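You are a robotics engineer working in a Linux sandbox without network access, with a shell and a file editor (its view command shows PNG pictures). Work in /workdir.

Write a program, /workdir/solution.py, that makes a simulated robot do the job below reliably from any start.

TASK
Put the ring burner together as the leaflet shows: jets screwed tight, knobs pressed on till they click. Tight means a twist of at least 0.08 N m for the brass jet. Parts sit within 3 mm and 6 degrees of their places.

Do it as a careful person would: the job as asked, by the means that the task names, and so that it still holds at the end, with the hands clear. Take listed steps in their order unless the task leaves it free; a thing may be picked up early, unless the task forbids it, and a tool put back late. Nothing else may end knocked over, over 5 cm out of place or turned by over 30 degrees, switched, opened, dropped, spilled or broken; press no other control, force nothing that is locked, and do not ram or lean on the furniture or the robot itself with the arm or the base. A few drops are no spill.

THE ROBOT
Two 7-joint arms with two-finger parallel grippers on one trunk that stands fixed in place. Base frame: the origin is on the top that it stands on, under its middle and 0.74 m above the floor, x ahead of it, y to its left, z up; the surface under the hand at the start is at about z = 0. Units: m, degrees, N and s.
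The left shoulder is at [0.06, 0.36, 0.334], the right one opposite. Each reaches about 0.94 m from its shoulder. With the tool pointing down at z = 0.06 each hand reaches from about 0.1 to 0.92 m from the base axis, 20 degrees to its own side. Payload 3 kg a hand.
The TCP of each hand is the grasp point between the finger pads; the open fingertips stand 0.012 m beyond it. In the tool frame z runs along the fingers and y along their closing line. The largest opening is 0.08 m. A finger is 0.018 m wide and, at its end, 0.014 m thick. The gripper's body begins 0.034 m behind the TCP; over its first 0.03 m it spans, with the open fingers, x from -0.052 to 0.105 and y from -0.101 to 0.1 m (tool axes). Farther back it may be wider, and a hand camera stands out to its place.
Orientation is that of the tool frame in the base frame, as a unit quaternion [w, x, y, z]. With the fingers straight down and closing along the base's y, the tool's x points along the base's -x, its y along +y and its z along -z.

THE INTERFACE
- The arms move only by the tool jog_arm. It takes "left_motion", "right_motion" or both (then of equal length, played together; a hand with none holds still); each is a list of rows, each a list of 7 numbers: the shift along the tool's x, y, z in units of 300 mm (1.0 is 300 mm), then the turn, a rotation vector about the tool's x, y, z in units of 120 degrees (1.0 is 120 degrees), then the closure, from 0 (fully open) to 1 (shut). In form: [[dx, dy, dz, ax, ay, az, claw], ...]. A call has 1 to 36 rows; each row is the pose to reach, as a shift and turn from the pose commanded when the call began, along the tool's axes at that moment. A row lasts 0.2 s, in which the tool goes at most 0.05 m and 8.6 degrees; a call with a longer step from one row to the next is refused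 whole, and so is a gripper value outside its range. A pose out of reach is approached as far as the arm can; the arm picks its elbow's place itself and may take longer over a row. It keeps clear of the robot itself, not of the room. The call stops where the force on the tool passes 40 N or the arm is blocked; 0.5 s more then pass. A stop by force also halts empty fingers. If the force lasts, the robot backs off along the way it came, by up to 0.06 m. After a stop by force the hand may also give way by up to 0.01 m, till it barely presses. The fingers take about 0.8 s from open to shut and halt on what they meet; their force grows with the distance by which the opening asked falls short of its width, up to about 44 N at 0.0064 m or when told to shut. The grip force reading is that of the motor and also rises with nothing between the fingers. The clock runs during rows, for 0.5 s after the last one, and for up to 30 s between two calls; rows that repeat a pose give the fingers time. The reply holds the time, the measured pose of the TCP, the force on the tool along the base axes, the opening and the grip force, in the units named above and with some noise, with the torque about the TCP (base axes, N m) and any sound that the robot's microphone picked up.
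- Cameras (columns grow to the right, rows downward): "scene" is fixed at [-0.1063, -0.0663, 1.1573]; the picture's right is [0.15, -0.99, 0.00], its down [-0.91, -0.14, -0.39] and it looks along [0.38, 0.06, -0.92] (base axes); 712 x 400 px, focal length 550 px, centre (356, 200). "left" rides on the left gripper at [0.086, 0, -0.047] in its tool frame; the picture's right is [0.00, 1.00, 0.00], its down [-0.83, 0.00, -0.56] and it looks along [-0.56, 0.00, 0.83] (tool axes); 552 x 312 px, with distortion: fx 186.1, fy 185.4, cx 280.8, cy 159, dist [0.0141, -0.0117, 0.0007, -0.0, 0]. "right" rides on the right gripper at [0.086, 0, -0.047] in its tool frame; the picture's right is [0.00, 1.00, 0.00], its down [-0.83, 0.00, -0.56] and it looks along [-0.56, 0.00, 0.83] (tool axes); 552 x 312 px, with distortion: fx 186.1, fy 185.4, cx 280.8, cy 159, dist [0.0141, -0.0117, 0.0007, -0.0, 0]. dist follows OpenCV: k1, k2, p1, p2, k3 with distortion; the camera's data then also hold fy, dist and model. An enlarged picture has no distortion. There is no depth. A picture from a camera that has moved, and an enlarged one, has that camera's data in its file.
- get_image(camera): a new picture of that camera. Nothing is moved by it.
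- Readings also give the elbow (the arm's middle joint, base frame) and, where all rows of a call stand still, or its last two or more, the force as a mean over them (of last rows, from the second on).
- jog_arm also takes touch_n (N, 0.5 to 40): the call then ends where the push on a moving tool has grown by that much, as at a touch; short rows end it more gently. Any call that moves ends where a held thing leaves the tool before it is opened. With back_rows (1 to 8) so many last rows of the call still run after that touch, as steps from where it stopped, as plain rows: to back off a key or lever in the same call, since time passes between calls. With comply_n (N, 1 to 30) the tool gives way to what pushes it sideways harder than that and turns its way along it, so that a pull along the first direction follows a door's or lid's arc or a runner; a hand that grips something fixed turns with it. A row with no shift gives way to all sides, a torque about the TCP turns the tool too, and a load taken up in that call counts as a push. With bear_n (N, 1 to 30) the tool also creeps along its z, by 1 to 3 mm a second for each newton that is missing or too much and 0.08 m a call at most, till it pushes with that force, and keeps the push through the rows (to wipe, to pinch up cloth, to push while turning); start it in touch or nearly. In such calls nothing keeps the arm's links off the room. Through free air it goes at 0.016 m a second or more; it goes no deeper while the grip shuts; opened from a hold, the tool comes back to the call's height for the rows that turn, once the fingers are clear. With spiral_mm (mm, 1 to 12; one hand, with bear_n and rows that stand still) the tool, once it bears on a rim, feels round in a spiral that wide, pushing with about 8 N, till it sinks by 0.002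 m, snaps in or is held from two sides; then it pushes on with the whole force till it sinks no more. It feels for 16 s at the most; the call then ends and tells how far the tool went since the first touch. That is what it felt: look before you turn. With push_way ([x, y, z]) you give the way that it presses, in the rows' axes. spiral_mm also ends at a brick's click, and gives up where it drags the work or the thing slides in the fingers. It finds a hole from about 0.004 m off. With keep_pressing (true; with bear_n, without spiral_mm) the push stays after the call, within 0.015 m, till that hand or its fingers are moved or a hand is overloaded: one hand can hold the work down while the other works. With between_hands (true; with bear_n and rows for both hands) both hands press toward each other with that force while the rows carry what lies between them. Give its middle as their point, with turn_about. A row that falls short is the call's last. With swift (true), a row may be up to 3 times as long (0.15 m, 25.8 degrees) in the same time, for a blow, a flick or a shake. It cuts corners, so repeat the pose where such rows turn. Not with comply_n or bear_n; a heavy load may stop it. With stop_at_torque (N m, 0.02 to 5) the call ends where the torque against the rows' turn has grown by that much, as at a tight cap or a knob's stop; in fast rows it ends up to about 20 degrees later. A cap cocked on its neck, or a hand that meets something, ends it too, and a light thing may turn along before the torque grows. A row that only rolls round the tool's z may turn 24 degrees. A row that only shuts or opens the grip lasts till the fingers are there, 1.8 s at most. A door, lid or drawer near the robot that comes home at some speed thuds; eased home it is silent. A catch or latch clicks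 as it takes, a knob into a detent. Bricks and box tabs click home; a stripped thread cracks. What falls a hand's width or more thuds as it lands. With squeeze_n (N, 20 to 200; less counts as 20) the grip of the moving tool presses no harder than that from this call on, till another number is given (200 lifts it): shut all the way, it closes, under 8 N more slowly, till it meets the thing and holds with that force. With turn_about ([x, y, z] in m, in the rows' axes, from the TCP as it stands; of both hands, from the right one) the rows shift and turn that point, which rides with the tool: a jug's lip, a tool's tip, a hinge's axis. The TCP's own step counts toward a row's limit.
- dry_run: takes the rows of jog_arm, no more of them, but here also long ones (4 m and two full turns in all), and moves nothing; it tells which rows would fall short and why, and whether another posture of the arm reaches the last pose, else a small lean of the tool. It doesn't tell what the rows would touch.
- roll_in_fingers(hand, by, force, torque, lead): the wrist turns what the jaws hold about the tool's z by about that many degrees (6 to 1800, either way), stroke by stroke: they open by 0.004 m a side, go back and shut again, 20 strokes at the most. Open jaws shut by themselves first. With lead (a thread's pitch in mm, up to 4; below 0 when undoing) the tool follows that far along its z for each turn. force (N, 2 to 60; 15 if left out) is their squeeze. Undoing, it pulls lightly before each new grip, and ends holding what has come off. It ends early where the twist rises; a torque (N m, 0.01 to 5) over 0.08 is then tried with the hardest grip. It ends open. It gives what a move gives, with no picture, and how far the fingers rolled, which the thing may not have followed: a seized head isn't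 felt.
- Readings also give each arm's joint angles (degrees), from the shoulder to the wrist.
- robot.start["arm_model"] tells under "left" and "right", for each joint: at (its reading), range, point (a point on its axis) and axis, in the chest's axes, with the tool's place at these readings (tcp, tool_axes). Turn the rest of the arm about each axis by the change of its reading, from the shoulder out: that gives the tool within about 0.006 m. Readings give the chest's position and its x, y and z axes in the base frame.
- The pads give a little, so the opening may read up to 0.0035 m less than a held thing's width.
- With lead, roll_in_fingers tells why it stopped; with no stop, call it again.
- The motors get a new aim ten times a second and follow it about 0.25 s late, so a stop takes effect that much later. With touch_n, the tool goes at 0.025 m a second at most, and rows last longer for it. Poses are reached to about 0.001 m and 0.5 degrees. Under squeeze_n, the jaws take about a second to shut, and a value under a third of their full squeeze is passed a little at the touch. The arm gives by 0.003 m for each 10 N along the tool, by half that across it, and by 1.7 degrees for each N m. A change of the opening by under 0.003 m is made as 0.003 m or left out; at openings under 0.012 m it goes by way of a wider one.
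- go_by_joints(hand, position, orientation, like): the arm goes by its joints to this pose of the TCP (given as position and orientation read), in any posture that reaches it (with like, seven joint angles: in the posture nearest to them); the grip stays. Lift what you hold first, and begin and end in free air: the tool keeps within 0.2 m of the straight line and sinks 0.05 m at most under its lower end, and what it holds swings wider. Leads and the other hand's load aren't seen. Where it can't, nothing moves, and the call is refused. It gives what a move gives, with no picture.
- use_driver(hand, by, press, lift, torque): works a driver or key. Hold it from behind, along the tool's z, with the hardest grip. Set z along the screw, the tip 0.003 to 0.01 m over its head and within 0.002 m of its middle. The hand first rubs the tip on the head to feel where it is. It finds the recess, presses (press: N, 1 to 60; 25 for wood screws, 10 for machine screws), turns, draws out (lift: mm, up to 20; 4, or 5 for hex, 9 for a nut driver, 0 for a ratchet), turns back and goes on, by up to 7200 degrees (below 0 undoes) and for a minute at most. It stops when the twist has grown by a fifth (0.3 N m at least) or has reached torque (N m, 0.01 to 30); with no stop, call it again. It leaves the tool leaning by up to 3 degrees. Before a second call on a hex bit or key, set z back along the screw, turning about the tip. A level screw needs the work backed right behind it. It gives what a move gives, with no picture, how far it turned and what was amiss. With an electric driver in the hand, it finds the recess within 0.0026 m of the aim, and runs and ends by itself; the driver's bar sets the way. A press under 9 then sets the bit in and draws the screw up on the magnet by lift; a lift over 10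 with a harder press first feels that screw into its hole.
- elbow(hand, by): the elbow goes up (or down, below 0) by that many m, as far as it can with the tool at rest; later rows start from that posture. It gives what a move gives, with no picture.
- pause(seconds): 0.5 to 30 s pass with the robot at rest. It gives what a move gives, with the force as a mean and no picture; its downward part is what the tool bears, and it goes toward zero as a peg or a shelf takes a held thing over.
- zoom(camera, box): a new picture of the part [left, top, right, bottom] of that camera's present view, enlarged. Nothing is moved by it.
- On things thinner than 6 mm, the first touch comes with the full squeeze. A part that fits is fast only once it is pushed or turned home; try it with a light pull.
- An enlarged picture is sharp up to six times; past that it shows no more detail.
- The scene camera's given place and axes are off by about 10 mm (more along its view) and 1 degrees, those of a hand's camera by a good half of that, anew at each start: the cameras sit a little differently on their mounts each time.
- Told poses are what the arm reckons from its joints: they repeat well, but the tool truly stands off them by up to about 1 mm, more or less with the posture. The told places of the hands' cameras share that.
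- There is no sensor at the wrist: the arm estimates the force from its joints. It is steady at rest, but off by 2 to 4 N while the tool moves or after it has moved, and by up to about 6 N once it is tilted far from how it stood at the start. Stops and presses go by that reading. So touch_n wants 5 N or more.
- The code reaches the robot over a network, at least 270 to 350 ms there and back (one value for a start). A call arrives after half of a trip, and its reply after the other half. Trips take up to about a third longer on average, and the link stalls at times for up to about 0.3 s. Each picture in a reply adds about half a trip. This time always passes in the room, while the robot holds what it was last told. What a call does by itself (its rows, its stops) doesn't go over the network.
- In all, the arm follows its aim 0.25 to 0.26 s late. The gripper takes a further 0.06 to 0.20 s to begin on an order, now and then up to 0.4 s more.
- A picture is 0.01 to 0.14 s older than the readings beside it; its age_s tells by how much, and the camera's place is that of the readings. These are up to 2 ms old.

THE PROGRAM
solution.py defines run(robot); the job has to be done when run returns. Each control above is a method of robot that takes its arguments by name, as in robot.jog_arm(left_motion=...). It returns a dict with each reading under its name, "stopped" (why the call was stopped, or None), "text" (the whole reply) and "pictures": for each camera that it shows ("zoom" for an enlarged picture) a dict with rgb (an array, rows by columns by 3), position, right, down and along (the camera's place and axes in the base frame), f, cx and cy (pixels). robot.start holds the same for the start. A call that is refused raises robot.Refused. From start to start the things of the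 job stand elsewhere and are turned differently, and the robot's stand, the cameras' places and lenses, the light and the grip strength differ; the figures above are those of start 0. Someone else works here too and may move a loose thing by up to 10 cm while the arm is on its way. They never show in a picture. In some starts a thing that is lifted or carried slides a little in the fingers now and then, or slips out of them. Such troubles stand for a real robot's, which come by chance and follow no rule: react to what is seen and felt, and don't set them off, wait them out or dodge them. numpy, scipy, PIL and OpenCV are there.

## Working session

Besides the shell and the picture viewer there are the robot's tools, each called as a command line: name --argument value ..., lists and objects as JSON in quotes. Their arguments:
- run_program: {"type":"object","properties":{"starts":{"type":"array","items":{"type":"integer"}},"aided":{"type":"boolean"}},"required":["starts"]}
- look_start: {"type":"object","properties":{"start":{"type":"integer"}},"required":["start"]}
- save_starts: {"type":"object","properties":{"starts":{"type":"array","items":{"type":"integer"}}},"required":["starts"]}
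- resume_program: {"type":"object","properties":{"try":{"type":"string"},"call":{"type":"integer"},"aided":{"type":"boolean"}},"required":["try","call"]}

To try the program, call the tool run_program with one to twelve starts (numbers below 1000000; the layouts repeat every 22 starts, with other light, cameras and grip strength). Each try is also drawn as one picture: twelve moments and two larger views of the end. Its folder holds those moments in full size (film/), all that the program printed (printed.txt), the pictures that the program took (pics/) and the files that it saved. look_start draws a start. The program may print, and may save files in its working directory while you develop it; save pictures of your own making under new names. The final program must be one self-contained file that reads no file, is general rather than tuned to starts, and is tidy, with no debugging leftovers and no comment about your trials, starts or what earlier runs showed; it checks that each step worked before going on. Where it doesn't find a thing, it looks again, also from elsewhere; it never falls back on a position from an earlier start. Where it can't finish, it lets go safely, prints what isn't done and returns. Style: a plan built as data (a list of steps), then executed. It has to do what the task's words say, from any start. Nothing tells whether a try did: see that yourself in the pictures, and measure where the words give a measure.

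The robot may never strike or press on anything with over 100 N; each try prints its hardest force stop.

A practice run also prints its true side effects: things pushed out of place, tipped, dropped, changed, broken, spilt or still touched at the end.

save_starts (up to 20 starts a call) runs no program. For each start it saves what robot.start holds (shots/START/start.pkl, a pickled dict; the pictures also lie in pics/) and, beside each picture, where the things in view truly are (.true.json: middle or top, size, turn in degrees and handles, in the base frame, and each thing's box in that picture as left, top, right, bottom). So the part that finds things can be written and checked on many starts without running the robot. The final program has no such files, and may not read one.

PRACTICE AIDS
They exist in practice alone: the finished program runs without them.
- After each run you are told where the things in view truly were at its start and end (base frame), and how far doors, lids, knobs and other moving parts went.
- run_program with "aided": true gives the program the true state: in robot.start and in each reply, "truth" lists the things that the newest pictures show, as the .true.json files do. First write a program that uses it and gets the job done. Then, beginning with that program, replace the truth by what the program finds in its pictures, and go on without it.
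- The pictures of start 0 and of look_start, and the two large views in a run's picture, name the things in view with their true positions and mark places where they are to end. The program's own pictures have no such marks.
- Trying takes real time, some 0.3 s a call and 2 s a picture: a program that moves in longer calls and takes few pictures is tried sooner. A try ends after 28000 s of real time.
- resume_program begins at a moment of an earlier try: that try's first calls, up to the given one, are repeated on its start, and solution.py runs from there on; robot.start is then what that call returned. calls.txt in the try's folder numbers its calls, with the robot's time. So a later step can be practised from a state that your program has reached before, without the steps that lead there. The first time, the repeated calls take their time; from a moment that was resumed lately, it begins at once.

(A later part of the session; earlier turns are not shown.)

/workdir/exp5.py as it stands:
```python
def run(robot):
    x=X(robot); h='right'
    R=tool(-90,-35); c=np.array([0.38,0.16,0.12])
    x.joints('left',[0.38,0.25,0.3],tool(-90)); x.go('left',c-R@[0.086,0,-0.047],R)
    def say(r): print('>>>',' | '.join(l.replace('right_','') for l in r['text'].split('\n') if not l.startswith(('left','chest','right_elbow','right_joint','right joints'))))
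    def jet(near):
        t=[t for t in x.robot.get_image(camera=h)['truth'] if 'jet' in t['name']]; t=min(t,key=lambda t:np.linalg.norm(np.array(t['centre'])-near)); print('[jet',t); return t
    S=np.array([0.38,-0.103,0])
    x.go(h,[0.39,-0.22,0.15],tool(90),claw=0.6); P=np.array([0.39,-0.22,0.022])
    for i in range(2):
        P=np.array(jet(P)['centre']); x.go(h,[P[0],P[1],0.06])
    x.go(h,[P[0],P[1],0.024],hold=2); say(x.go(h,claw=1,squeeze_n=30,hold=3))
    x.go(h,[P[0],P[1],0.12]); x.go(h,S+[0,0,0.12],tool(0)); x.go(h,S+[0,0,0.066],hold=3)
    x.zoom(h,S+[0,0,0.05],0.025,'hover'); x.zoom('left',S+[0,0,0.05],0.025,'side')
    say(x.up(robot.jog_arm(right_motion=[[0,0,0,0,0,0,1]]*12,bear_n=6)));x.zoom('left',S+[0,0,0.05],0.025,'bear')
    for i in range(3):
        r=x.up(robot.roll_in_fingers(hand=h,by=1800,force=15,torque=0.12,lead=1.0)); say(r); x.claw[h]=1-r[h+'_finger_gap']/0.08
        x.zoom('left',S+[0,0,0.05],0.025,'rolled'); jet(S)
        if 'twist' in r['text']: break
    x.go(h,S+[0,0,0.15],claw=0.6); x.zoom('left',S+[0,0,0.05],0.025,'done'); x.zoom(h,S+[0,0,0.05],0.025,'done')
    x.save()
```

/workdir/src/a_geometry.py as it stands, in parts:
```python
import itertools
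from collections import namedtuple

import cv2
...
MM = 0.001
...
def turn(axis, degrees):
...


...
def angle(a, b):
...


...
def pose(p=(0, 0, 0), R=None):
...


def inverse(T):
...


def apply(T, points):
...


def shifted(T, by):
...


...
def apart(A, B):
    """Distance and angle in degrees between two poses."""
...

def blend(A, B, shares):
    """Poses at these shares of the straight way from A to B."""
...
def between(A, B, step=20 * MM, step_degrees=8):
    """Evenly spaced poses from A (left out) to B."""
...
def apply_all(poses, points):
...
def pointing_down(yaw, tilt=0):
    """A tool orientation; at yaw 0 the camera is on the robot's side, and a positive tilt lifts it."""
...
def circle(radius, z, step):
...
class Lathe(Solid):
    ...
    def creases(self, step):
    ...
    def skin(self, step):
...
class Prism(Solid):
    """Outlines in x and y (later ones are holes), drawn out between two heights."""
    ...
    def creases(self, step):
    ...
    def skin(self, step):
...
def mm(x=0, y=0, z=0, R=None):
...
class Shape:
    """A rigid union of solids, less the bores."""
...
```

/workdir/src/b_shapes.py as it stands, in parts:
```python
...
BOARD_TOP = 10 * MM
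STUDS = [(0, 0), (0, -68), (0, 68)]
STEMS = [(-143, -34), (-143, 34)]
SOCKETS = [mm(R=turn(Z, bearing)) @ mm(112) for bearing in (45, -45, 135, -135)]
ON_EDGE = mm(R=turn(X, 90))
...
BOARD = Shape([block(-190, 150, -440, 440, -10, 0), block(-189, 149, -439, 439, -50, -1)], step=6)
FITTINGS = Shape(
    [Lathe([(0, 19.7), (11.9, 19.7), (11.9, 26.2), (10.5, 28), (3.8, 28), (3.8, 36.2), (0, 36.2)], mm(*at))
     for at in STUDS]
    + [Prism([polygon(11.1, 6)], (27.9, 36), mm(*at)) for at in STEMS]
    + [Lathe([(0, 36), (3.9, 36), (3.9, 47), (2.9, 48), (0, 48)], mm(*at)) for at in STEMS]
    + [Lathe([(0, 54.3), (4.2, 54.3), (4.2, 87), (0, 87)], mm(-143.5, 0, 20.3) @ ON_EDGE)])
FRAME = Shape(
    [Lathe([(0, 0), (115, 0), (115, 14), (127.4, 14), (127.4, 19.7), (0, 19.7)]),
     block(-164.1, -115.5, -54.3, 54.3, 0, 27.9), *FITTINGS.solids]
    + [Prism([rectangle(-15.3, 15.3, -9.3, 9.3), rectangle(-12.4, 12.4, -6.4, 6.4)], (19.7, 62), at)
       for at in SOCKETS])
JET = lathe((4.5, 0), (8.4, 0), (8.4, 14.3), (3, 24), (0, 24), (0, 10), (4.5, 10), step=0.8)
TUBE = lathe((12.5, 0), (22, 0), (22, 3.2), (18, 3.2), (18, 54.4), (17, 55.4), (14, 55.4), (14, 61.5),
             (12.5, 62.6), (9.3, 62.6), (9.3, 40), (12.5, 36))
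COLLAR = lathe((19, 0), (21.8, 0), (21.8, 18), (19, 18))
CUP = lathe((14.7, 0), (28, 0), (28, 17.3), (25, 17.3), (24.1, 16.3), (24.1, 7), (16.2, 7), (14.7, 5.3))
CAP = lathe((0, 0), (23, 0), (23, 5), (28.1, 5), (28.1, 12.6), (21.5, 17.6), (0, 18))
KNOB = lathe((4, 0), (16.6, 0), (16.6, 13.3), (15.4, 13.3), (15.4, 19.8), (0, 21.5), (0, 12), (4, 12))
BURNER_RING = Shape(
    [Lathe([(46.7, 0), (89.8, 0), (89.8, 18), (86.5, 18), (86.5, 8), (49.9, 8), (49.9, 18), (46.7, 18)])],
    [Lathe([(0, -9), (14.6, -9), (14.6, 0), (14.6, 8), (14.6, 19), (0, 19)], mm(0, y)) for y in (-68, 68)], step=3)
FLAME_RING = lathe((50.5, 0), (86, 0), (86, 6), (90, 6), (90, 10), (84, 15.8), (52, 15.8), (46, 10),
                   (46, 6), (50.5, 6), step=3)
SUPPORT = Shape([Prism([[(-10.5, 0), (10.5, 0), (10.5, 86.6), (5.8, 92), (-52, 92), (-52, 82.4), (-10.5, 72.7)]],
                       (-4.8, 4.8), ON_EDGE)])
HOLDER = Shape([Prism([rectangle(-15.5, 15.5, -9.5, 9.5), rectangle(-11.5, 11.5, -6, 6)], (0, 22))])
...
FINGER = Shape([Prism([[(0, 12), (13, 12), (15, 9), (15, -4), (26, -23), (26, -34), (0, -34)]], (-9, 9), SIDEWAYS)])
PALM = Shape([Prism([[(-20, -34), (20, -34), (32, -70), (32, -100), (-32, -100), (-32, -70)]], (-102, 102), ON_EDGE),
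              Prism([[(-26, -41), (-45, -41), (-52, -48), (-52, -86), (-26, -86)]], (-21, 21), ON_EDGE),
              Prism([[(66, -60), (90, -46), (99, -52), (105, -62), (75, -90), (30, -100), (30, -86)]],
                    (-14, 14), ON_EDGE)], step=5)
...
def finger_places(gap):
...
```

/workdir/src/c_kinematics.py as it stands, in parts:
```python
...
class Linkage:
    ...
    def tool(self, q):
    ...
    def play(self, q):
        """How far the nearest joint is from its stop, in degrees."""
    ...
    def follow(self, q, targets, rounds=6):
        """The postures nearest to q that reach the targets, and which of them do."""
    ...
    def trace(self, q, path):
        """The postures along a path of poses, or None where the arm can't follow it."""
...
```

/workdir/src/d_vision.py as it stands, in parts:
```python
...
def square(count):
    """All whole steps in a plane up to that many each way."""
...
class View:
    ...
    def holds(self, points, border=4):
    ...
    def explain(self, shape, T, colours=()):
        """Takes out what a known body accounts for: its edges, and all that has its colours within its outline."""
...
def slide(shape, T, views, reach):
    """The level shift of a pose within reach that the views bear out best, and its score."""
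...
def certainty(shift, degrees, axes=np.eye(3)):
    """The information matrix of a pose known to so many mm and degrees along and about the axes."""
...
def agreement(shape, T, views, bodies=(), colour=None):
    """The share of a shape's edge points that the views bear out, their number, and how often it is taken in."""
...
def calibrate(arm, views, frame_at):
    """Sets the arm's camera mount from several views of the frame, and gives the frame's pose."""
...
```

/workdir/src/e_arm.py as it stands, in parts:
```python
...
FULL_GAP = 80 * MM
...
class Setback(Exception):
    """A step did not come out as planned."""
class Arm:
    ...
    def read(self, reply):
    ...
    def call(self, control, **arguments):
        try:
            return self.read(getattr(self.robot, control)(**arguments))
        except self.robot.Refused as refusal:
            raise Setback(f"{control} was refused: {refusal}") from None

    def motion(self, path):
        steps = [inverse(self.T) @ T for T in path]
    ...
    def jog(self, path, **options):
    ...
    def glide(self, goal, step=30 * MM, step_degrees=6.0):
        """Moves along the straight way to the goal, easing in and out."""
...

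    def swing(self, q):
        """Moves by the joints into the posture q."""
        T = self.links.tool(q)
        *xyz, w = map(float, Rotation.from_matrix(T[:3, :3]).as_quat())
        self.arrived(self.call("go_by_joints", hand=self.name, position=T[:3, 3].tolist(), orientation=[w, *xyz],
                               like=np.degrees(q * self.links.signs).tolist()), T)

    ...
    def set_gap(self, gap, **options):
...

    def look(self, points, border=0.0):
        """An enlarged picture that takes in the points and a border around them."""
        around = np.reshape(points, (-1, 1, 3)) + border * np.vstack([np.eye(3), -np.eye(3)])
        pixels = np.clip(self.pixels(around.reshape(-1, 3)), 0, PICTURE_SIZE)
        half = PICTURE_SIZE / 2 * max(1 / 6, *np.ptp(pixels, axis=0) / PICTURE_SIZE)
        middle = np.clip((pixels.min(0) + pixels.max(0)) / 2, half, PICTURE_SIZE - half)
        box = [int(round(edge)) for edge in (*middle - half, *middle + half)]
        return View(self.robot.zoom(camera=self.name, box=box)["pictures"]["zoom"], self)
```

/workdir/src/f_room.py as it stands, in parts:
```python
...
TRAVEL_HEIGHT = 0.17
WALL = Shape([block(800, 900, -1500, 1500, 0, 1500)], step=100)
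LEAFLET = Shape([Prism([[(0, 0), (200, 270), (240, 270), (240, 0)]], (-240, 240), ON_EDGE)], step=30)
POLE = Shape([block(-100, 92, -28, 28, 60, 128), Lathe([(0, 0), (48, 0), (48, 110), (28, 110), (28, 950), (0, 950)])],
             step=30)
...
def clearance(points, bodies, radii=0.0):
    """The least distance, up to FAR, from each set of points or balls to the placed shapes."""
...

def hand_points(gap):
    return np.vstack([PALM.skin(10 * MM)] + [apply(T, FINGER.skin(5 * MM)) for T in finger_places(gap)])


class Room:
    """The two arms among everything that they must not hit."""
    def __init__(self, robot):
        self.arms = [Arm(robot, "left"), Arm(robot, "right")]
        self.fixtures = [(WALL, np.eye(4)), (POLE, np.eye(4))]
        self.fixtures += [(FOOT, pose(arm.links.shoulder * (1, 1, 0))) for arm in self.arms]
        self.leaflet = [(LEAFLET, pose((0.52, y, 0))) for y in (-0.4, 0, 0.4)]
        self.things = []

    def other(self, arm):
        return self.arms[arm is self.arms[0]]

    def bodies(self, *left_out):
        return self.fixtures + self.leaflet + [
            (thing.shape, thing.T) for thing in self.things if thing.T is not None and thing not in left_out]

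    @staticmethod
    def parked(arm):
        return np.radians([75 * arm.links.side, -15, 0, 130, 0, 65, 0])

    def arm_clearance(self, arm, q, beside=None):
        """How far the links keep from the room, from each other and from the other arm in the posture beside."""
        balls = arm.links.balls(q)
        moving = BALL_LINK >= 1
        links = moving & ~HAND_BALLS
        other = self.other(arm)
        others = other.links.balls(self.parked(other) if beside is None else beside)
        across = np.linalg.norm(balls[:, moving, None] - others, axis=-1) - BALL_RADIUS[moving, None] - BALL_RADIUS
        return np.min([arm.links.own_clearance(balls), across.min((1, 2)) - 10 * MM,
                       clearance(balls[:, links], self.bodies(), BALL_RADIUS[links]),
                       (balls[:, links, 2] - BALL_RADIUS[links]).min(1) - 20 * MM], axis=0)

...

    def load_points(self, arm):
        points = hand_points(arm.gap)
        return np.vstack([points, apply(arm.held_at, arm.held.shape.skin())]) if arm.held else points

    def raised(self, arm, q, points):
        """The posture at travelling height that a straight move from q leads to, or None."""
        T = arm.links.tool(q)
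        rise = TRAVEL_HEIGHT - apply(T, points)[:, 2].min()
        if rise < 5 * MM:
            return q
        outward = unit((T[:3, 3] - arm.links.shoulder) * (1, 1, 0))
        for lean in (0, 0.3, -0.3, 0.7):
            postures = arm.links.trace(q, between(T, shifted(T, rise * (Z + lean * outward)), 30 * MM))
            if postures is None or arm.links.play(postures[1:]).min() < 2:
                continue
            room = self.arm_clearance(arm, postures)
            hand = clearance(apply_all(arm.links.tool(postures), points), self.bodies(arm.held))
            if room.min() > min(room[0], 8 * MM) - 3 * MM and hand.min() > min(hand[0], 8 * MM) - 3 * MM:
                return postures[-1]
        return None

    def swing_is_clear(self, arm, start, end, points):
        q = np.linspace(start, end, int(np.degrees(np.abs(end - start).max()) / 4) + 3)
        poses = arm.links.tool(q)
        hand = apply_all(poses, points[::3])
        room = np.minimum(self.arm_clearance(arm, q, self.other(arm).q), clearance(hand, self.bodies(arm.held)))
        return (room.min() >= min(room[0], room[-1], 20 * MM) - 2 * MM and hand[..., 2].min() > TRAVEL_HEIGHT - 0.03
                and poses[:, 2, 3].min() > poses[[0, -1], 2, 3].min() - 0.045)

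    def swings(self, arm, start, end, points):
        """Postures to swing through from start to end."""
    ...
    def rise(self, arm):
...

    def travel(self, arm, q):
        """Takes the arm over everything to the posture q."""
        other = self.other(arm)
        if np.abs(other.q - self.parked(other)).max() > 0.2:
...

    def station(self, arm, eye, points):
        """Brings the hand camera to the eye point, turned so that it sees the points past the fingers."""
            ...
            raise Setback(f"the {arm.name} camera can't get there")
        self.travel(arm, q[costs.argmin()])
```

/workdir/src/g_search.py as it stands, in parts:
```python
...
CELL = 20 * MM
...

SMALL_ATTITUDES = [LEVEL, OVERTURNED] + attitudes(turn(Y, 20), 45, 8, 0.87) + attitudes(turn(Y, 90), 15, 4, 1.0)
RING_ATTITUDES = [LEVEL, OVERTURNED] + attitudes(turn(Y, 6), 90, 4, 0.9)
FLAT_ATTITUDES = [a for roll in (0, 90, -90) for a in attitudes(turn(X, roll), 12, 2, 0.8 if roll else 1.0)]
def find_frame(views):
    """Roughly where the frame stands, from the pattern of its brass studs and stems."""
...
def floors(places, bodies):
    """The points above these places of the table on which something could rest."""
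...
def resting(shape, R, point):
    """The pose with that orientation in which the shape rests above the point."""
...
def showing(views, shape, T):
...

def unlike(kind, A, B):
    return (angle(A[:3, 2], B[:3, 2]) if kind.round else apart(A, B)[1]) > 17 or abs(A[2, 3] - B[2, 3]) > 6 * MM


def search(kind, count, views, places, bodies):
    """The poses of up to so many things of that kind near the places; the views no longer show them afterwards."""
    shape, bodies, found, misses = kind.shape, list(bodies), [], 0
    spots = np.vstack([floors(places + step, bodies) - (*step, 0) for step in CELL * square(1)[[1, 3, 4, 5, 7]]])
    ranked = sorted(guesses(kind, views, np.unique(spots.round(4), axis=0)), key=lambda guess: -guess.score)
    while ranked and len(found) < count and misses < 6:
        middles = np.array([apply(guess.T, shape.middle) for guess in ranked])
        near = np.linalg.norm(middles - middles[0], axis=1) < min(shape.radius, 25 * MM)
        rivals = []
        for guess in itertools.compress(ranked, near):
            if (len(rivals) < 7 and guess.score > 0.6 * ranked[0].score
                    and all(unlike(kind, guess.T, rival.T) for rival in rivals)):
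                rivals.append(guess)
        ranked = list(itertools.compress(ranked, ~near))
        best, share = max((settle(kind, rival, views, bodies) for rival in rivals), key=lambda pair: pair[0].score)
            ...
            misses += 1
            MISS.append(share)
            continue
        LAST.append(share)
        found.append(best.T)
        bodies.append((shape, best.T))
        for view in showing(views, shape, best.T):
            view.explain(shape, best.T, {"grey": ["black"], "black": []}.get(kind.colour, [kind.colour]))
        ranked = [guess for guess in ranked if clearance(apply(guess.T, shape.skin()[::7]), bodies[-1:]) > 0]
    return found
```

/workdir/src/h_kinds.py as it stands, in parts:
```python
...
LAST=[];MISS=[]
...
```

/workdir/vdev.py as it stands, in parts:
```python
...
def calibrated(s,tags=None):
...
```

```bash
cd /workdir && rm src/h_kinds.py && python - <<'E'
s=open('src/a_geometry.py').read()
s=s.replace("from collections import namedtuple\n","from collections import Counter, namedtuple\nfrom dataclasses import dataclass\n")
open('src/a_geometry.py','w').write(s)

s=open('src/b_shapes.py').read()
s=s.replace("FITTINGS = Shape(","LEAFLET = Shape([Prism([[(152, -10), (304, 253), (330, 253), (330, -10)]], (-213, 213), ON_EDGE)], step=30)\nFITTINGS = Shape(")
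open('src/b_shapes.py','w').write(s)

s=open('src/e_arm.py').read()
s=s.replace('''        try:
            return self.read(getattr(self.robot, control)(**arguments))
        except self.robot.Refused as refusal:
            raise Setback(f"{control} was refused: {refusal}") from None
''','''        try:
            reply = self.read(getattr(self.robot, control)(**arguments))
        except self.robot.Refused as refusal:
            raise Setback(f"{control} was refused: {refusal}") from None
        if self.held and ("left the tool" in (reply["stopped"] or "") or self.gap < (self.held.kind.width - 6) * MM):
            lost, self.held = self.held, None
            raise Setback(f"the {lost.kind.name} slipped out of the fingers")
        return reply
''')
s=s.replace('''    def swing(self, q):''','''    def creep(self, goal, step=5 * MM):
        """Moves slowly to the goal and stops at a touch; tells whether it got there."""
        self.jog(between(self.T, goal, step, 2)[:36], touch_n=10)
        return apart(self.T, goal)[0] < 2.5 * MM

    def trim(self, goal):
        """Takes out what is left of the error after a move."""
        for _ in range(3):
            distance, degrees = apart(self.T, goal)
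            if distance > 0.4 * MM or degrees > 0.25:
                self.jog([goal])

    def bear(self, way, force, seconds, **options):
        """Pushes along a direction of the room with that force, for so long."""
        return self.jog([self.T] * min(36, int(seconds / 0.2) + 1), bear_n=force,
                        push_way=(way @ self.T[:3, :3]).tolist(), **options)

    def swing(self, q):''')
s=s.replace("    def look(self, points, border=0.0):","    def look(self, points, border):")
open('src/e_arm.py','w').write(s)

s=open('src/f_room.py').read()
s=s.replace('''LEAFLET = Shape([Prism([[(0, 0), (200, 270), (240, 270), (240, 0)]], (-240, 240), ON_EDGE)], step=30)
''','''UNSEEN = Shape([Prism([[(520, 0), (680, 280), (800, 280), (800, 0)]], (-700, 700), ON_EDGE)], step=100)
''')
s=s.replace('''def hand_points(gap):
    return np.vstack([PALM.skin(10 * MM)] + [apply(T, FINGER.skin(5 * MM)) for T in finger_places(gap)])
''','''def finger_points(gap):
    return np.vstack([apply(T, FINGER.skin(3.5 * MM)) for T in finger_places(gap)])


@dataclass(eq=False)
class Thing:
    """A part; it has no pose while it is held or lost."""
    kind: "Kind"
    T: np.ndarray
    fitted: bool = False
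''')
s=s.replace('''        self.leaflet = [(LEAFLET, pose((0.52, y, 0))) for y in (-0.4, 0, 0.4)]
        self.things = []
''','''        self.frame = None
        self.holders, self.things = [], []
''')
s=s.replace('''    def bodies(self, *left_out):
        return self.fixtures + self.leaflet + [
            (thing.shape, thing.T) for thing in self.things if thing.T is not None and thing not in left_out]
''','''    def bodies(self, *left_out):
        if self.frame is None:
            return self.fixtures + [(UNSEEN, np.eye(4))]
        return (self.fixtures + [(shape, self.frame) for shape in (LEAFLET, BOARD, FRAME) if shape not in left_out]
                + [(HOLDER, T) for T in self.holders]
                + [(thing.kind.shape, thing.T) for thing in self.things if thing.T is not None and thing not in left_out])
''')
s=s.replace('''    def load_points(self, arm):
        points = hand_points(arm.gap)
        return np.vstack([points, apply(arm.held_at, arm.held.shape.skin())]) if arm.held else points
''','''    @staticmethod
    def load_points(arm):
        """Points on the hand and on what it holds, in the tool's frame."""
        load = [apply(arm.held_at, arm.held.kind.shape.skin()[::2])] if arm.held else []
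        return np.vstack([PALM.skin(10 * MM), finger_points(arm.gap)[::2], *load])
''')
s=s.replace("self.bodies(arm.held)","self.bodies()")
s=s.replace('''            postures = arm.links.trace(q, between(T, shifted(T, rise * (Z + lean * outward)), 30 * MM))
            if postures is None or arm.links.play(postures[1:]).min() < 2:
                continue
            room = self.arm_clearance(arm, postures)
            hand = clearance(apply_all(arm.links.tool(postures), points), self.bodies())
            if room.min() > min(room[0], 8 * MM) - 3 * MM and hand.min() > min(hand[0], 8 * MM) - 3 * MM:
                return postures[-1]
        return None
''','''            end = self.straight(arm, q, shifted(T, rise * (Z + lean * outward)), points)
            if end is not None:
                return end
        return None
''')
s=s.replace('''    def raised(self''','''    def straight(self, arm, q, goal, points):
        """The posture in which a straight move from q to the goal ends, or None where that way isn't clear."""
        postures = arm.links.trace(q, between(arm.links.tool(q), goal, 15 * MM))
        if postures is None or arm.links.play(postures[1:]).min() < 2:
            return None
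        rooms = self.arm_clearance(arm, postures), clearance(apply_all(arm.links.tool(postures), points), self.bodies())
        return postures[-1] if all(room.min() > min(room[0], 8 * MM) - 3 * MM for room in rooms) else None

    def raised(self''')
s=s.replace('''        return (room.min() >= min(room[0], room[-1], 20 * MM) - 2 * MM and hand[..., 2].min() > TRAVEL_HEIGHT - 0.03
                and poses[:, 2, 3].min() > poses[[0, -1], 2, 3].min() - 0.045)
''','''        tilts = np.degrees(np.arccos(np.clip(-poses[:, 2, 2], -1, 1)))
        return (room.min() >= min(room[0], room[-1], 20 * MM) - 2 * MM and hand[..., 2].min() > TRAVEL_HEIGHT - 0.03
                and poses[:, 2, 3].min() > poses[[0, -1], 2, 3].min() - 0.045
                and (not arm.held or tilts.max() < tilts[[0, -1]].max() + arm.held.kind.sway))
''')
i=s.index("    def travel(");j=s.index("    def station")
s=s[:i]+'''    def park(self, arm):
        if np.abs(arm.q - self.parked(arm)).max() > 0.2:
            self.rise(arm)
            for stop in self.swings(arm, arm.q, self.parked(arm), self.load_points(arm)):
                arm.swing(stop)

    def travel(self, arm, q, gap=None):
        """Takes the arm to the posture q, over everything unless it is close by; empty fingers go to the gap."""
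        self.park(self.other(arm))
        regrip = gap is not None and abs(gap - arm.gap) > 2 * MM
        if np.abs(q - arm.q).max() < 0.35 and not regrip:
            if self.straight(arm, arm.q, arm.links.tool(q), self.load_points(arm)) is not None:
                return arm.glide(arm.links.tool(q), 15 * MM)
        self.rise(arm)
        if regrip:
            arm.set_gap(gap)
        points = self.load_points(arm)
        above = self.raised(arm, q, points)
        if above is None:
            raise Setback(f"the {arm.name} arm has no room to come down")
        for stop in self.swings(arm, arm.q, above, points):
            arm.swing(stop)
        if above is not q:
            arm.glide(arm.links.tool(q), 20 * MM)

'''+s[j:]
s=s.replace("        self.travel(arm, q[costs.argmin()])","        self.travel(arm, q[costs.argmin()], FULL_GAP)")
open('src/f_room.py','w').write(s)

s=open('src/g_search.py').read()
s=s.replace('''def unlike(kind, A, B):
    return (angle(A[:3, 2], B[:3, 2]) if kind.round else apart(A, B)[1]) > 17 or abs(A[2, 3] - B[2, 3]) > 6 * MM
''','''def unlike(kind, A, B):
    degrees = angle(A[:3, 2], B[:3, 2]) if len(kind.turns) > 1 else apart(A, B)[1]
    return degrees > 17 or abs(A[2, 3] - B[2, 3]) > 6 * MM


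def turned_right(kind, T, views, bodies):
    """Settles a round thing's turn about its axis: by its holes, or else with its y axis level."""
    shape, axis = kind.shape, T[:3, 2] * (-1 if kind.reversible and T[2, 2] < 0 else 1)
    if shape.bores:
        views = showing(views, shape, T)
        T = max((T @ mm(R=turn(Z, degrees)) for degrees in range(0, 180, 2)), key=lambda U: slide(shape, U, views, 0)[1])
        return fit(shape, T, views, certainty((2, 2, 0.5), (0.5, 0.5, 3)), bodies)[0]
    if len(kind.turns) == 1:
        return T
    heading = np.degrees(np.arctan2(axis[1], axis[0])) if np.hypot(*axis[:2]) > 0.02 else 0
    R = swing(turn(Z, heading) @ turn(Y, angle(axis, Z)) @ Z, axis) @ turn(Z, heading) @ turn(Y, angle(axis, Z))
    return pose(apply(T, shape.middle * Z) - R @ (shape.middle * Z), R)
''')
s=s.replace('''            MISS.append(share)
''','').replace('''        LAST.append(share)
        found.append(best.T)
        bodies.append((shape, best.T))
        for view in showing(views, shape, best.T):
            view.explain(shape, best.T, {"grey": ["black"], "black": []}.get(kind.colour, [kind.colour]))
''','''        found.append(turned_right(kind, best.T, views, bodies))
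        bodies.append((shape, found[-1]))
        explain(views, kind, found[-1])
''').replace('''def search(''','''def explain(views, kind, T):
    for view in views:
        if view.holds(apply(T, kind.shape.creases[0])).any():
            view.explain(kind.shape, T, {"grey": ["black"], "black": []}.get(kind.colour, [kind.colour]))


def search(''')
open('src/g_search.py','w').write(s)
E
cat > src/h_moves.py <<'E'
# ---------------------------------------------------------------- choosing grips and ways

HOVER = 55 * MM
TABLE = np.stack(np.meshgrid(np.arange(0.04, 0.72, CELL), np.arange(-0.84, 0.76, CELL)), -1).reshape(-1, 2)
ANY_LEAN = [lean for lean in range(-175, 181, 5) if abs(lean) <= 70 or lean % 15 == 0]
UPRIGHT, LYING = 0, 90
# The tool comes to the hover pose in the posture q and goes on to the final pose with its fingers at the gap.
Move = namedtuple("Move", "cost arm q hover final gap")


def grips(kind, leans):
    """Tool poses in a part's frame, and how far each leans off the part's axis."""
    found = [(mm(R=turn(Z, degrees))
              @ mm(0, side, tip + 6 * abs(np.cos(np.radians(lean))) + 9 * abs(np.sin(np.radians(lean))),
                   turn(Y, 180 + lean)) @ mm(z=-6), abs(lean))
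             for lean, tip, side, degrees in itertools.product(leans, kind.tips, kind.sides, kind.approaches)]
    return map(np.array, zip(*found))


def hand_costs(poses, gap, bodies, own=()):
    """What it costs that the hand comes near things at these poses; infinite where it touches them or its own part."""
    fingers, costs = finger_points(gap), np.zeros(len(poses))
    parts = [(fingers[fingers[:, 2] > 7 * MM], 0.7, 0.7), (fingers[fingers[:, 2] <= 7 * MM], 0.7, 5),
             (PALM.skin(10 * MM), 3, 15)]
    for points, least, ample in parts:
        for chunk in np.array_split(np.flatnonzero(np.isfinite(costs)), len(poses) // 200 + 1):
            if len(chunk):
                placed = apply_all(poses[chunk], points)
                room = np.minimum(clearance(placed, bodies), placed[..., 2].min(1)) / MM
                free = np.minimum(room, clearance(placed, own) / MM) > least
                costs[chunk] += np.where(free, 3 * np.maximum(1 - room / ample, 0), np.inf)
    return costs


def moves(room, arms, finals, backs, costs, gap):
    """The moves that reach the cheaper final poses from their hover poses (so far back), the best first."""
    chosen = np.argsort(costs)[:min(60, np.isfinite(costs).sum())]
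    finals, costs, found = finals[chosen], costs[chosen], []
    hovers = finals.copy()
    hovers[:, :3, 3] += backs[chosen]
    for arm in arms if len(chosen) else ():
        q, strain = room.postures(arm, finals)
        q, reached = arm.links.follow(q, hovers)
        good = np.isfinite(strain) & reached & (arm.links.play(q) > 4) & (room.arm_clearance(arm, q) > 8 * MM)
        for index in np.flatnonzero(good):
            detour = min(2.0, 3 * np.abs(q[index] - arm.q).max()) + 0.15 * np.abs(q[index] - arm.q).max()
            found.append(Move(costs[index] + strain[index] + detour, arm, q[index], hovers[index], finals[index], gap))
    return sorted(found, key=lambda move: move.cost)


def picks(room, kind, T, leans, bodies, price=lambda grip: 0.0):
    """Moves that bring the open fingers round a part at T; the price of a grip says how well it serves later."""
    held, lean = grips(kind, leans)
    finals = T @ held
    possible = (finals[:, 2, 2] < -0.5) & (np.abs(finals[:, 2, 1]) < (0.45 if abs(T[2, 2]) > 0.7 else 0.15))
    finals, costs = finals[possible], lean[possible] / 15 + 4 * np.abs(finals[possible, 2, 1])
    lifts = np.array([0, 1.5, 3, 4.5][:2 if T[2, 2] > 0.99 else 4])
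    finals = (finals + lifts[:, None, None, None] * MM * np.outer(np.eye(4)[2], np.eye(4)[3])).reshape(-1, 4, 4)
    costs = (costs + lifts[:, None]).ravel() + [price(inverse(T) @ final) for final in finals]
    for margin, extra in (5, 0), (2.5, 2):
        gap, usable = (kind.width + 2 * margin) * MM, np.isfinite(costs)
        total = costs[usable] + extra + hand_costs(finals[usable], gap, bodies, [(kind.shape, T)])
        yield from moves(room, room.arms, finals[usable], -HOVER * finals[usable, :3, 2], total, gap)


def seatings(room, arm, kind, held_at, seat, bodies):
    """Moves that put a held part on its seat."""
    finals = np.array([seat @ mm(R=turn(Z, degrees)) @ inverse(held_at) for degrees in kind.turns])
    gap, backs = (kind.width + kind.slack) * MM, np.tile((kind.entry + 22) * MM * Z, (len(finals), 1))
    costs = hand_costs(finals + kind.stop * MM * np.outer(np.eye(4)[2], np.eye(4)[3]), gap, bodies)
    return moves(room, [arm], finals, backs, costs, gap)


def righting(kind, held_at, aim):
    """The tool's tilt that sets a held part down nearest to the aimed tilt, and how far it stays off it."""
    hand = np.vstack([finger_corners(kind.width * MM), PALM.creases[0]])
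    tilts = np.arange(-55, 56, 2.5)
    ups = np.c_[np.sin(np.radians(tilts)), np.zeros(len(tilts)), -np.cos(np.radians(tilts))]
    needed = np.where(hand[:, 2] > 0, 0.8 * MM, 5 * MM)
    free = (ups @ hand.T - needed).min(1) > (ups @ apply(held_at, kind.shape.creases[0][::5]).T).min(1)
    misses = np.where(free, np.abs(np.degrees(np.arccos(np.clip(ups @ held_at[:3, 2], -1, 1))) - aim), np.inf)
    return tilts[misses.argmin()], misses.min()


def free_spots(room, shape, near, bodies):
    """Level places on the board or the table with room around them, spread out, the nearest first."""
    spots = floors(TABLE[(TABLE[:, 0] > 0.16) & (TABLE[:, 0] < 0.52) & (np.abs(TABLE[:, 1]) < 0.66)], bodies)
    spots = spots[spots[:, 2] < BOARD_TOP + 2 * MM]
    ring = circle(shape.radius + 10 * MM, 0, 10 * MM)[0]
    under = clearance((spots[:, None] + ring - 2 * MM * Z)[..., None, :], [(BOARD, room.frame)]) < 0
    level = under.all(1) | (spots[:, 2] < 2 * MM) & ~under.any(1)
    around = np.vstack([circle(radius, z * MM, 10 * MM)[0] for z in (15, 60) for radius in (1e-3, shape.radius)])
    others = [body for body in bodies if body[0] is not BOARD]
    chosen = []
    for spot in sorted(spots[level & (clearance(spots[:, None] + around, others) > 22 * MM)],
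                       key=lambda spot: np.linalg.norm(spot - near)):
        if len(chosen) < 14 and all(np.linalg.norm(spot - other) > 35 * MM + 5 * MM * len(chosen) for other in chosen):
            chosen.append(spot)
    return chosen


def set_downs(room, arm, kind, held_at, aim, spots, bodies):
    """Moves that put a held part down on one of the spots, as near to the aimed tilt as the hand allows."""
    tilt, miss = righting(kind, held_at, aim)
    if miss > kind.steady or not len(spots):
        return []
    finals = np.array([resting(kind.shape, pointing_down(yaw, tilt) @ held_at[:3, :3], spot) @ inverse(held_at)
                       for spot in spots for yaw in range(0, 360, 20)])
    gap = (kind.width + 10) * MM
    costs = hand_costs(finals, gap, bodies) + 0.1 * (np.arange(len(finals)) // 18)
    return moves(room, [arm], finals, np.tile(30 * MM * Z, (len(finals), 1)), costs, gap)


class Planner:
    """Chooses how a part gets to its seat: straight from where it lies, or by way of setting it down anew."""

    def __init__(self, room, thing, seat):
        self.room, self.thing, self.kind, self.seat = room, thing, thing.kind, seat

    def direct(self, T, bodies):
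        for leans in self.kind.leans:
            best, onward = None, {}
            for move in itertools.islice(picks(self.room, self.kind, T, leans, bodies), 40):
                if best and move.cost > best.cost - min(onward.values()):
                    break
                held_at = inverse(move.final) @ T
                key = move.arm.name, *held_at[:3, 2:].round(3).ravel(), *held_at[:3, 0].round(1) * (len(self.kind.turns) < 3)
                if key not in onward:
                    options = seatings(self.room, move.arm, self.kind, held_at, self.seat, bodies)
                    onward[key] = options[0].cost / 2 if options else np.inf
                if move.cost + onward[key] < (best.cost if best else np.inf) and self.open_above(move):
                    best = move._replace(cost=move.cost + onward[key])
            if best:
                return best
        return None

    def open_above(self, move):
        points = np.vstack([PALM.skin(10 * MM), finger_points(move.gap)[::2]])
        return self.room.raised(move.arm, move.q, points) is not None

    def righting_picks(self, T, aim, bodies):
        def price(grip):
            miss = righting(self.kind, inverse(grip), aim)[1]
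            return miss / 5 if miss < self.kind.steady - 4 else np.inf

        return filter(self.open_above, picks(self.room, self.kind, T, ANY_LEAN, bodies, price))

    def put_down(self, arm, held_at, aim, spots, bodies):
        """The best move that sets the part down so that it can be taken on from there."""
        for move in set_downs(self.room, arm, self.kind, held_at, aim, spots, bodies)[:24:3]:
            T = move.final @ held_at
            T = turned_right(self.kind, resting(self.kind.shape, swing(T[:3, 2], Z if aim == UPRIGHT else T[:3, 2] * (1, 1, 0)) @ T[:3, :3],
                        apply(T, self.kind.shape.middle) * (1, 1, 0) + apply(T, self.kind.shape.skin())[:, 2].min() * Z), [], bodies)
            if self.open_above(move) and (self.direct(T, bodies) if aim == UPRIGHT
                                          else next(self.righting_picks(T, UPRIGHT, bodies), None)):
                return move
        return None

    def pick(self):
        """The move that takes the part, and the tilt at which it must be set down first (None if it needn't be)."""
        T, bodies = self.thing.T, self.room.bodies(self.thing)
        move = self.direct(T, bodies)
        if move:
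            return move, None
        spots = free_spots(self.room, self.kind.shape, T[:3, 3], bodies)
        for aim in UPRIGHT, LYING:
            for move in itertools.islice(self.righting_picks(T, aim, bodies), 0, 12, 3):
                if self.put_down(move.arm, inverse(move.final) @ T, aim, spots, bodies):
                    return move._replace(cost=move.cost + 10 + aim), aim
        raise Setback(f"there is no way to take the {self.kind.name}")
E
python - <<'E'
s=open('/workdir/src/f_room.py').read()
s=s.replace('''@dataclass(eq=False)
class Thing''','''def finger_corners(gap):
    return np.array(list(itertools.product((-9 * MM, 9 * MM), (-gap / 2, gap / 2), (12 * MM,))))


@dataclass(eq=False)
class Thing''')
open('/workdir/src/f_room.py','w').write(s)
E
cat > src/j_plan.py <<'E'
# ---------------------------------------------------------------- the plan (lengths in mm, angles in degrees)

ALL_ROUND = tuple(range(0, 360, 15))
STRAIGHT, LEANING = ((0,),), ((0,), (-15, 15), (-30, 30))


@dataclass(frozen=True, eq=False)
class Kind:
    name: str
    shape: Shape
    colour: str
    width: float                        # between the finger pads
    entry: float                        # the height over its seat at which it begins to meet its mates
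    tips: tuple = (2,)                  # how far over its foot the fingertips may end
    sides: tuple = (0,)                 # how far off its axis it is gripped
    approaches: tuple = ALL_ROUND       # the turns about its axis at which it can be gripped
    turns: tuple = ALL_ROUND            # the turns about its axis at which it sits right
    leans: tuple = LEANING              # how far the tool may lean off its axis, the better ones first
    stop: float = 0                     # the height over its seat below which the hand can't follow it
    slack: float = 7                    # how far the fingers open to let it go there
    steady: float = 26                  # set down within this tilt, it comes to rest the right way
    sway: float = 90                    # how far it may tilt on the way
    reversible: bool = False
    attitudes: tuple = SMALL_ATTITUDES


RING = dict(width=45, sides=(-68, 68), leans=STRAIGHT, slack=3.5, sway=8, attitudes=RING_ATTITUDES)
KINDS = {kind.name: kind for kind in [
    Kind("flame ring", FLAME_RING, "brass", entry=6, tips=(5,), stop=2, **RING),
    Kind("flame cap", CAP, "brass", width=56, entry=5, tips=(5,), stop=1.5, slack=3, leans=STRAIGHT),
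    Kind("collar", COLLAR, "copper", width=43.6, entry=60, stop=17, reversible=True),
    Kind("knob", KNOB, "red", width=33.5, entry=12),
    Kind("jet", JET, "brass", width=17, entry=9, leans=STRAIGHT),
    Kind("burner ring", BURNER_RING, "grey", entry=7.5, turns=(0, 180), **RING),
    Kind("tube", TUBE, "grey", width=36, entry=32, tips=(30,)),
    Kind("cup", CUP, "grey", width=56, entry=7.5),
    Kind("pan support", SUPPORT, "black", width=10, entry=36, tips=(66,), approaches=(0, 180), turns=(0,),
         attitudes=FLAT_ATTITUDES)]}

# A step fastens a part of a kind on its seat in the frame, where it rests on the parts of the steps named as mates.
Step = namedtuple("Step", "name kind seat mates fasten")


def build_plan():
    studs = dict(zip(("middle", "right", "left"), STUDS))
    rows = [(f"{side} jet", "jet", mm(*at, 28), (), Job.screw) for side, at in studs.items()]
    rows += [(f"{side} tube", "tube", mm(*at, 20), (), Job.set_in) for side, at in studs.items()]
    rows += [(f"{side} collar", "collar", mm(*at, 23), (f"{side} tube",), Job.slip_over) for side, at in studs.items()]
    rows += [("cup", "cup", mm(z=75.4), ("middle tube",), Job.set_in),
             ("burner ring", "burner ring", mm(z=75.4), ("right tube", "left tube"), Job.set_in),
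             ("flame ring", "flame ring", mm(z=87.4), ("burner ring",), Job.set_in),
             ("flame cap", "flame cap", mm(z=87.7), ("cup",), Job.set_in)]
    rows += [(f"pan support {number}", "pan support", at @ mm(z=36), (), Job.set_in)
             for number, at in enumerate(SOCKETS, 1)]
    rows += [(f"{side} knob", "knob", mm(*at, 36), (), Job.press) for side, at in zip(("right", "left"), STEMS)]
    return [Step(name, KINDS[kind], seat, mates, fasten) for name, kind, seat, mates, fasten in rows]


def run(robot):
    plan = build_plan()
    job = Job(robot, plan)
    try:
        for step in plan:
            job.carry_out(step)
    except Setback as setback:
        print(f"Stopped: {setback}.")
    job.withdraw()
    undone = [step.name for step in plan if step.name not in job.done]
    print(f"Not done: {', '.join(undone)}." if undone else "The burner is put together.")
E
sed -i 's/^SMALL_ATTITUDES = \[LEVEL, OVERTURNED\] + attitudes(turn(Y, 20), 45, 8, 0.87) + attitudes(turn(Y, 90), 15, 4, 1.0)/SMALL_ATTITUDES = (LEVEL, OVERTURNED, *attitudes(turn(Y, 20), 45, 8, 0.87), *attitudes(turn(Y, 90), 15, 4, 1.0))/; s/^RING_ATTITUDES = .*/RING_ATTITUDES = (LEVEL, OVERTURNED, *attitudes(turn(Y, 6), 90, 4, 0.9))/' src/g_search.py
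cat > src/i_job.py <<'E'
# ---------------------------------------------------------------- doing the job

ATTEMPTS = 6
# Camera points for each arm, round by round, from which the whole table is looked over.
SURVEYS = [([(0.31, y, 0.38) for y in (0.48, 0.24, 0.0)], [(0.31, y, 0.38) for y in (-0.64, -0.42, -0.2)]),
           ([(0.42, y, 0.36) for y in (0.56, 0.34, 0.12)], [(0.42, y, 0.36) for y in (-0.54, -0.32, -0.1)]),
           ([(0.24, y, 0.36) for y in (0.6, 0.1, -0.14)], [(0.24, y, 0.36) for y in (-0.6, -0.1, 0.14)])]
# Camera points in the frame's axes (mm) from which each camera is calibrated, and what they must take in.
CALIBRATION_EYES = [(-170, 0, 190), (-60, -130, 190), (-60, 130, 190), (60, 0, 210), (-60, 0, 230)]
CALIBRATION_SIGHTS = [(0, -85, 30), (0, 85, 30), (-155, -45, 40), (-155, 45, 40), (15, 0, 30)]


class Job:
    def __init__(self, robot, plan):
        self.room, self.plan = Room(robot), {step.name: step for step in plan}
        self.done = {}

    # ------------------------------------------------------------ looking

    def sweep(self, arm, eyes):
        views = []
        for eye in eyes:
            try:
                self.room.station(arm, np.array(eye), [(x, eye[1] + y, 0) for x in (0.09, 0.6) for y in (-0.2, 0.2)])
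            except Setback as setback:
                print(f"A view is left out: {setback}.")
                continue
            views += [arm.look([(x + a, eye[1] + y + b, BOARD_TOP) for a in (-0.14, 0.14) for b in (-0.12, 0.12)], 0)
                      for x in (0.21, 0.47) for y in (-0.1, 0.1)]
        return views

    def calibrate_cameras(self):
        frames, sights = [], apply(self.room.frame, np.array(CALIBRATION_SIGHTS) * MM)
        for arm in self.room.arms[::-1]:
            views = []
            for eye in CALIBRATION_EYES:
                self.room.station(arm, apply(self.room.frame, np.array(eye) * MM), sights)
                views.append(arm.look(sights, 0))
            frames.append(calibrate(arm, views, self.room.frame))
        self.room.frame = blend(*frames, [0.5])[0]

    def explain_known(self, views, *left_out):
        room = self.room
        for view in views:
            for shape, T in room.fixtures[1:] + [(LEAFLET, room.frame)] + view.hand:
                view.explain(shape, T, list(view.colours))
            for shape, colours in (BOARD, []), (FRAME, ["black"]), (FITTINGS, ["brass"]):
                view.explain(shape, room.frame, colours)
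        for thing in room.things:
            if thing.T is not None and thing not in left_out:
                explain(views, thing.kind, thing.T)

    def take_stock(self):
        """Looks over the table until the frame and all parts that aren't fitted yet are found."""
        room, views = self.room, []
        missing = Counter(step.kind for step in self.plan.values() if step.name not in self.done)
        for round_ in SURVEYS:
            fresh = [view for arm, eyes in zip(room.arms, round_) for view in self.sweep(arm, eyes)]
            if room.frame is None:
                room.frame = find_frame(fresh)
                if room.frame is None:
                    continue
                self.calibrate_cameras()
            if not views:
                room.things = list(self.done.values())
            self.explain_known(fresh)
            views += fresh
            for kind in filter(missing.get, KINDS.values()):
                for T in search(kind, missing[kind], views, TABLE, room.bodies()):
                    room.things.append(Thing(kind, T))
                    missing[kind] -= 1
                    if kind.shape is SUPPORT and T[2, 2] > 0.95 and all(apart(T, H)[0] > CELL for H in room.holders):
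                        room.holders.append(resting(HOLDER, swing(T[:3, 2], Z) @ T[:3, :3], np.r_[T[:2, 3], BOARD_TOP]))
            if not any(missing.values()):
                return

    def spot(self, arm, thing):
        """Finds a loose part afresh from close by."""
        shape, middle = thing.kind.shape, apply(thing.T, thing.kind.shape.middle)
        for border, reach in (12 * MM, 1), (90 * MM, 5):
            view = arm.look(apply(thing.T, shape.creases[0]), border)
            self.explain_known([view], thing)
            found = search(thing.kind, 1, [view], middle[:2] + CELL * square(reach), self.room.bodies(thing))
            if found:
                thing.T = found[0]
                return reach == 1
        thing.T = None
        raise Setback(f"the {thing.kind.name} is not where it was")

    def measure_held(self, arm):
        """Finds how the held part sits in the fingers."""
        kind, expected = arm.held.kind, arm.T @ arm.held_at
        view = arm.look(apply(expected, kind.shape.creases[0]), 12 * MM)
        prior = certainty((3, 0.4, 2), (1.5, 5, 0.5 if len(kind.turns) == 1 else 3), arm.T[:3, :3])
        fits = [fit(kind.shape, expected, [view], prior, reaches=reaches)[0]
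                for reaches in ((2, 1.2, 0.7, 0.4), (8, 5, 3, 2, 1.2, 0.7, 0.4))]
        share, T = max(((agreement(kind.shape, T, [view])[0], T) for T in fits), key=lambda pair: pair[0])
        if share < 0.15:
            raise Setback(f"the {kind.name} can't be made out in the fingers")
        arm.held_at = inverse(arm.T) @ T

    def measure_seat(self, arm, step):
        """Finds the step's seat from close by."""
        room, seat = self.room, self.room.frame @ step.seat
        views = [arm.look(apply(seat, step.kind.shape.creases[0]), border * MM) for border in (15, 90)]
        load = [(arm.held.kind.shape, arm.T @ arm.held_at)] if arm.held else []
        frame = fit(FRAME, room.frame, views, certainty(1, 0.15), room.bodies(FRAME) + load)[0]
        shifts = []
        for name in step.mates:
            mate, due = self.done[name], frame @ self.plan[name].seat
            T = fit(mate.kind.shape, pose(due[:3, 3], mate.T[:3, :3]), views, certainty((1, 1, 0.3), 0.2),
                    room.bodies(mate) + load)[0]
            shifts.append(T[:3, 3] - due[:3, 3])
        return shifted(pose((frame @ step.seat)[:3, 3], seat[:3, :3]), np.mean(shifts, axis=0) if shifts else 0)

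    # ------------------------------------------------------------ handling

    def pick(self, step):
        """Takes the handiest part for the step; gives the arm, the planner and the tilt to set the part down at."""
        room, options, failure = self.room, [], None
        if any(thing.T is None for thing in room.things) or not self.loose(step.kind):
            self.take_stock()
        for thing in self.loose(step.kind):
            planner = Planner(room, thing, room.frame @ step.seat)
            try:
                options.append((*planner.pick(), planner))
            except Setback as setback:
                failure = setback
        if not options:
            room.things = list(self.done.values()) + [Thing(thing.kind, None if thing.kind is step.kind else thing.T)
                                                      for thing in room.things if not thing.fitted]
            raise failure or Setback(f"no {step.kind.name} was found")
        move, aim, planner = min(options, key=lambda option: option[0].cost)
        for _ in range(5):
            arm = move.arm
            room.travel(arm, move.q, move.gap)
            sharp = self.spot(arm, planner.thing)
            move, aim = planner.pick()
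            if sharp and self.close_to(arm, move):
                self.grasp(move, planner.thing)
                return arm, planner, aim
        raise Setback(f"the {step.kind.name} is not seen the same way twice")

    def loose(self, kind):
        return [thing for thing in self.room.things if thing.kind is kind and not thing.fitted and thing.T is not None]

    @staticmethod
    def close_to(arm, move):
        distance, degrees = apart(arm.T, move.hover)
        return move.arm is arm and distance < 15 * MM and degrees < 12

    def grasp(self, move, thing):
        arm, width = move.arm, thing.kind.width * MM
        if abs(arm.gap - move.gap) > 2 * MM:
            arm.set_gap(move.gap)
        arm.glide(move.hover)
        arrived = arm.creep(move.final)
        if arrived:
            arm.trim(move.final)
            arm.set_gap(0)
        if not arrived or not width - 5 * MM < arm.gap < width + 2.5 * MM:
            arm.set_gap(move.gap)
            arm.glide(move.hover, 10 * MM)
            raise Setback(f"the fingers did not get round the {thing.kind.name}")
        arm.held, arm.held_at, thing.T = thing, inverse(arm.T) @ thing.T, None
        arm.glide(shifted(arm.T, 30 * MM * Z), 10 * MM)

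    def let_go(self, arm, gap):
        """Opens the fingers and draws the hand back."""
        thing, arm.held = arm.held, None
        thing.T = arm.T @ arm.held_at
        arm.set_gap(gap)
        clear = shifted(arm.T, -22 * MM * arm.T[:3, 2])
        arm.glide(clear, 8 * MM)
        arm.glide(shifted(clear, max(40, thing.kind.entry - thing.kind.stop + 10) * MM * Z), 15 * MM)

    def set_down(self, arm, planner, aim):
        """Puts the held part down on a free spot and looks how it has come to rest."""
        room, thing = self.room, arm.held
        self.measure_held(arm)
        spots = free_spots(room, thing.kind.shape, arm.T[:3, 3], room.bodies())
        move = planner.put_down(arm, arm.held_at, aim, spots, room.bodies())
        if move is None:
            raise Setback(f"there is no place to set the {thing.kind.name} down")
        room.travel(arm, move.q)
        planned = move.final @ arm.held_at
        self.measure_held(arm)
        floor = apply(planned, thing.kind.shape.skin())[:, 2].min()
        lowest = apply(move.final @ arm.held_at, thing.kind.shape.skin())[:, 2].min()
        arm.creep(shifted(move.final, (floor - lowest + 3 * MM) * Z))
        arm.creep(shifted(move.final, (floor - lowest - 0.3 * MM) * Z), MM)
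        self.let_go(arm, move.gap)
        self.spot(arm, thing)

    def bring(self, arm, step):
        """Carries the held part to just over its seat; gives the move that seats it."""
        room, seat = self.room, self.room.frame @ step.seat
        for attempt in range(4):
            options = seatings(room, arm, step.kind, arm.held_at, room.frame @ step.seat, room.bodies())
            if not options:
                raise Setback(f"the {step.kind.name} can't be seated in this grip")
            if attempt and self.close_to(arm, options[0]):
                final = shifted(options[0].final, seat[:3, 3] - (room.frame @ step.seat)[:3, 3])
                above = shifted(final, (step.kind.entry + 3) * MM * Z)
                arm.glide(shifted(final, options[0].hover[:3, 3] - options[0].final[:3, 3]))
                arm.glide(above, 8 * MM)
                arm.trim(above)
                return options[0]._replace(final=final)
            room.travel(arm, options[0].q)
            self.measure_held(arm)
            seat = self.measure_seat(arm, step)
        raise Setback(f"the {step.kind.name} does not keep still in the fingers")

    # ------------------------------------------------------------ fastening

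    @staticmethod
    def short_of(arm, move):
        return (arm.T[2, 3] - move.final[2, 3]) / MM

    def lower(self, arm, step, move, depth):
        """Lowers the held part until it rests at most so many mm over its seat, feeling for the way in if need be."""
        arm.bear(-Z, 10, 1.2 + (step.kind.entry + 3) / 16)
        if self.short_of(arm, move) > depth:
            arm.bear(-Z, 10, 1, spiral_mm=3)
        if self.short_of(arm, move) > depth:
            raise Setback(f"the {step.name} stays {self.short_of(arm, move):.0f} mm over its seat")

    def set_in(self, arm, step, move):
        self.lower(arm, step, move, step.kind.stop + 2)
        self.let_go(arm, move.gap)

    def slip_over(self, arm, step, move):
        end = shifted(move.final, step.kind.stop * MM * Z)
        arm.creep(shifted(move.final, (step.kind.entry - 12) * MM * Z), 2 * MM)
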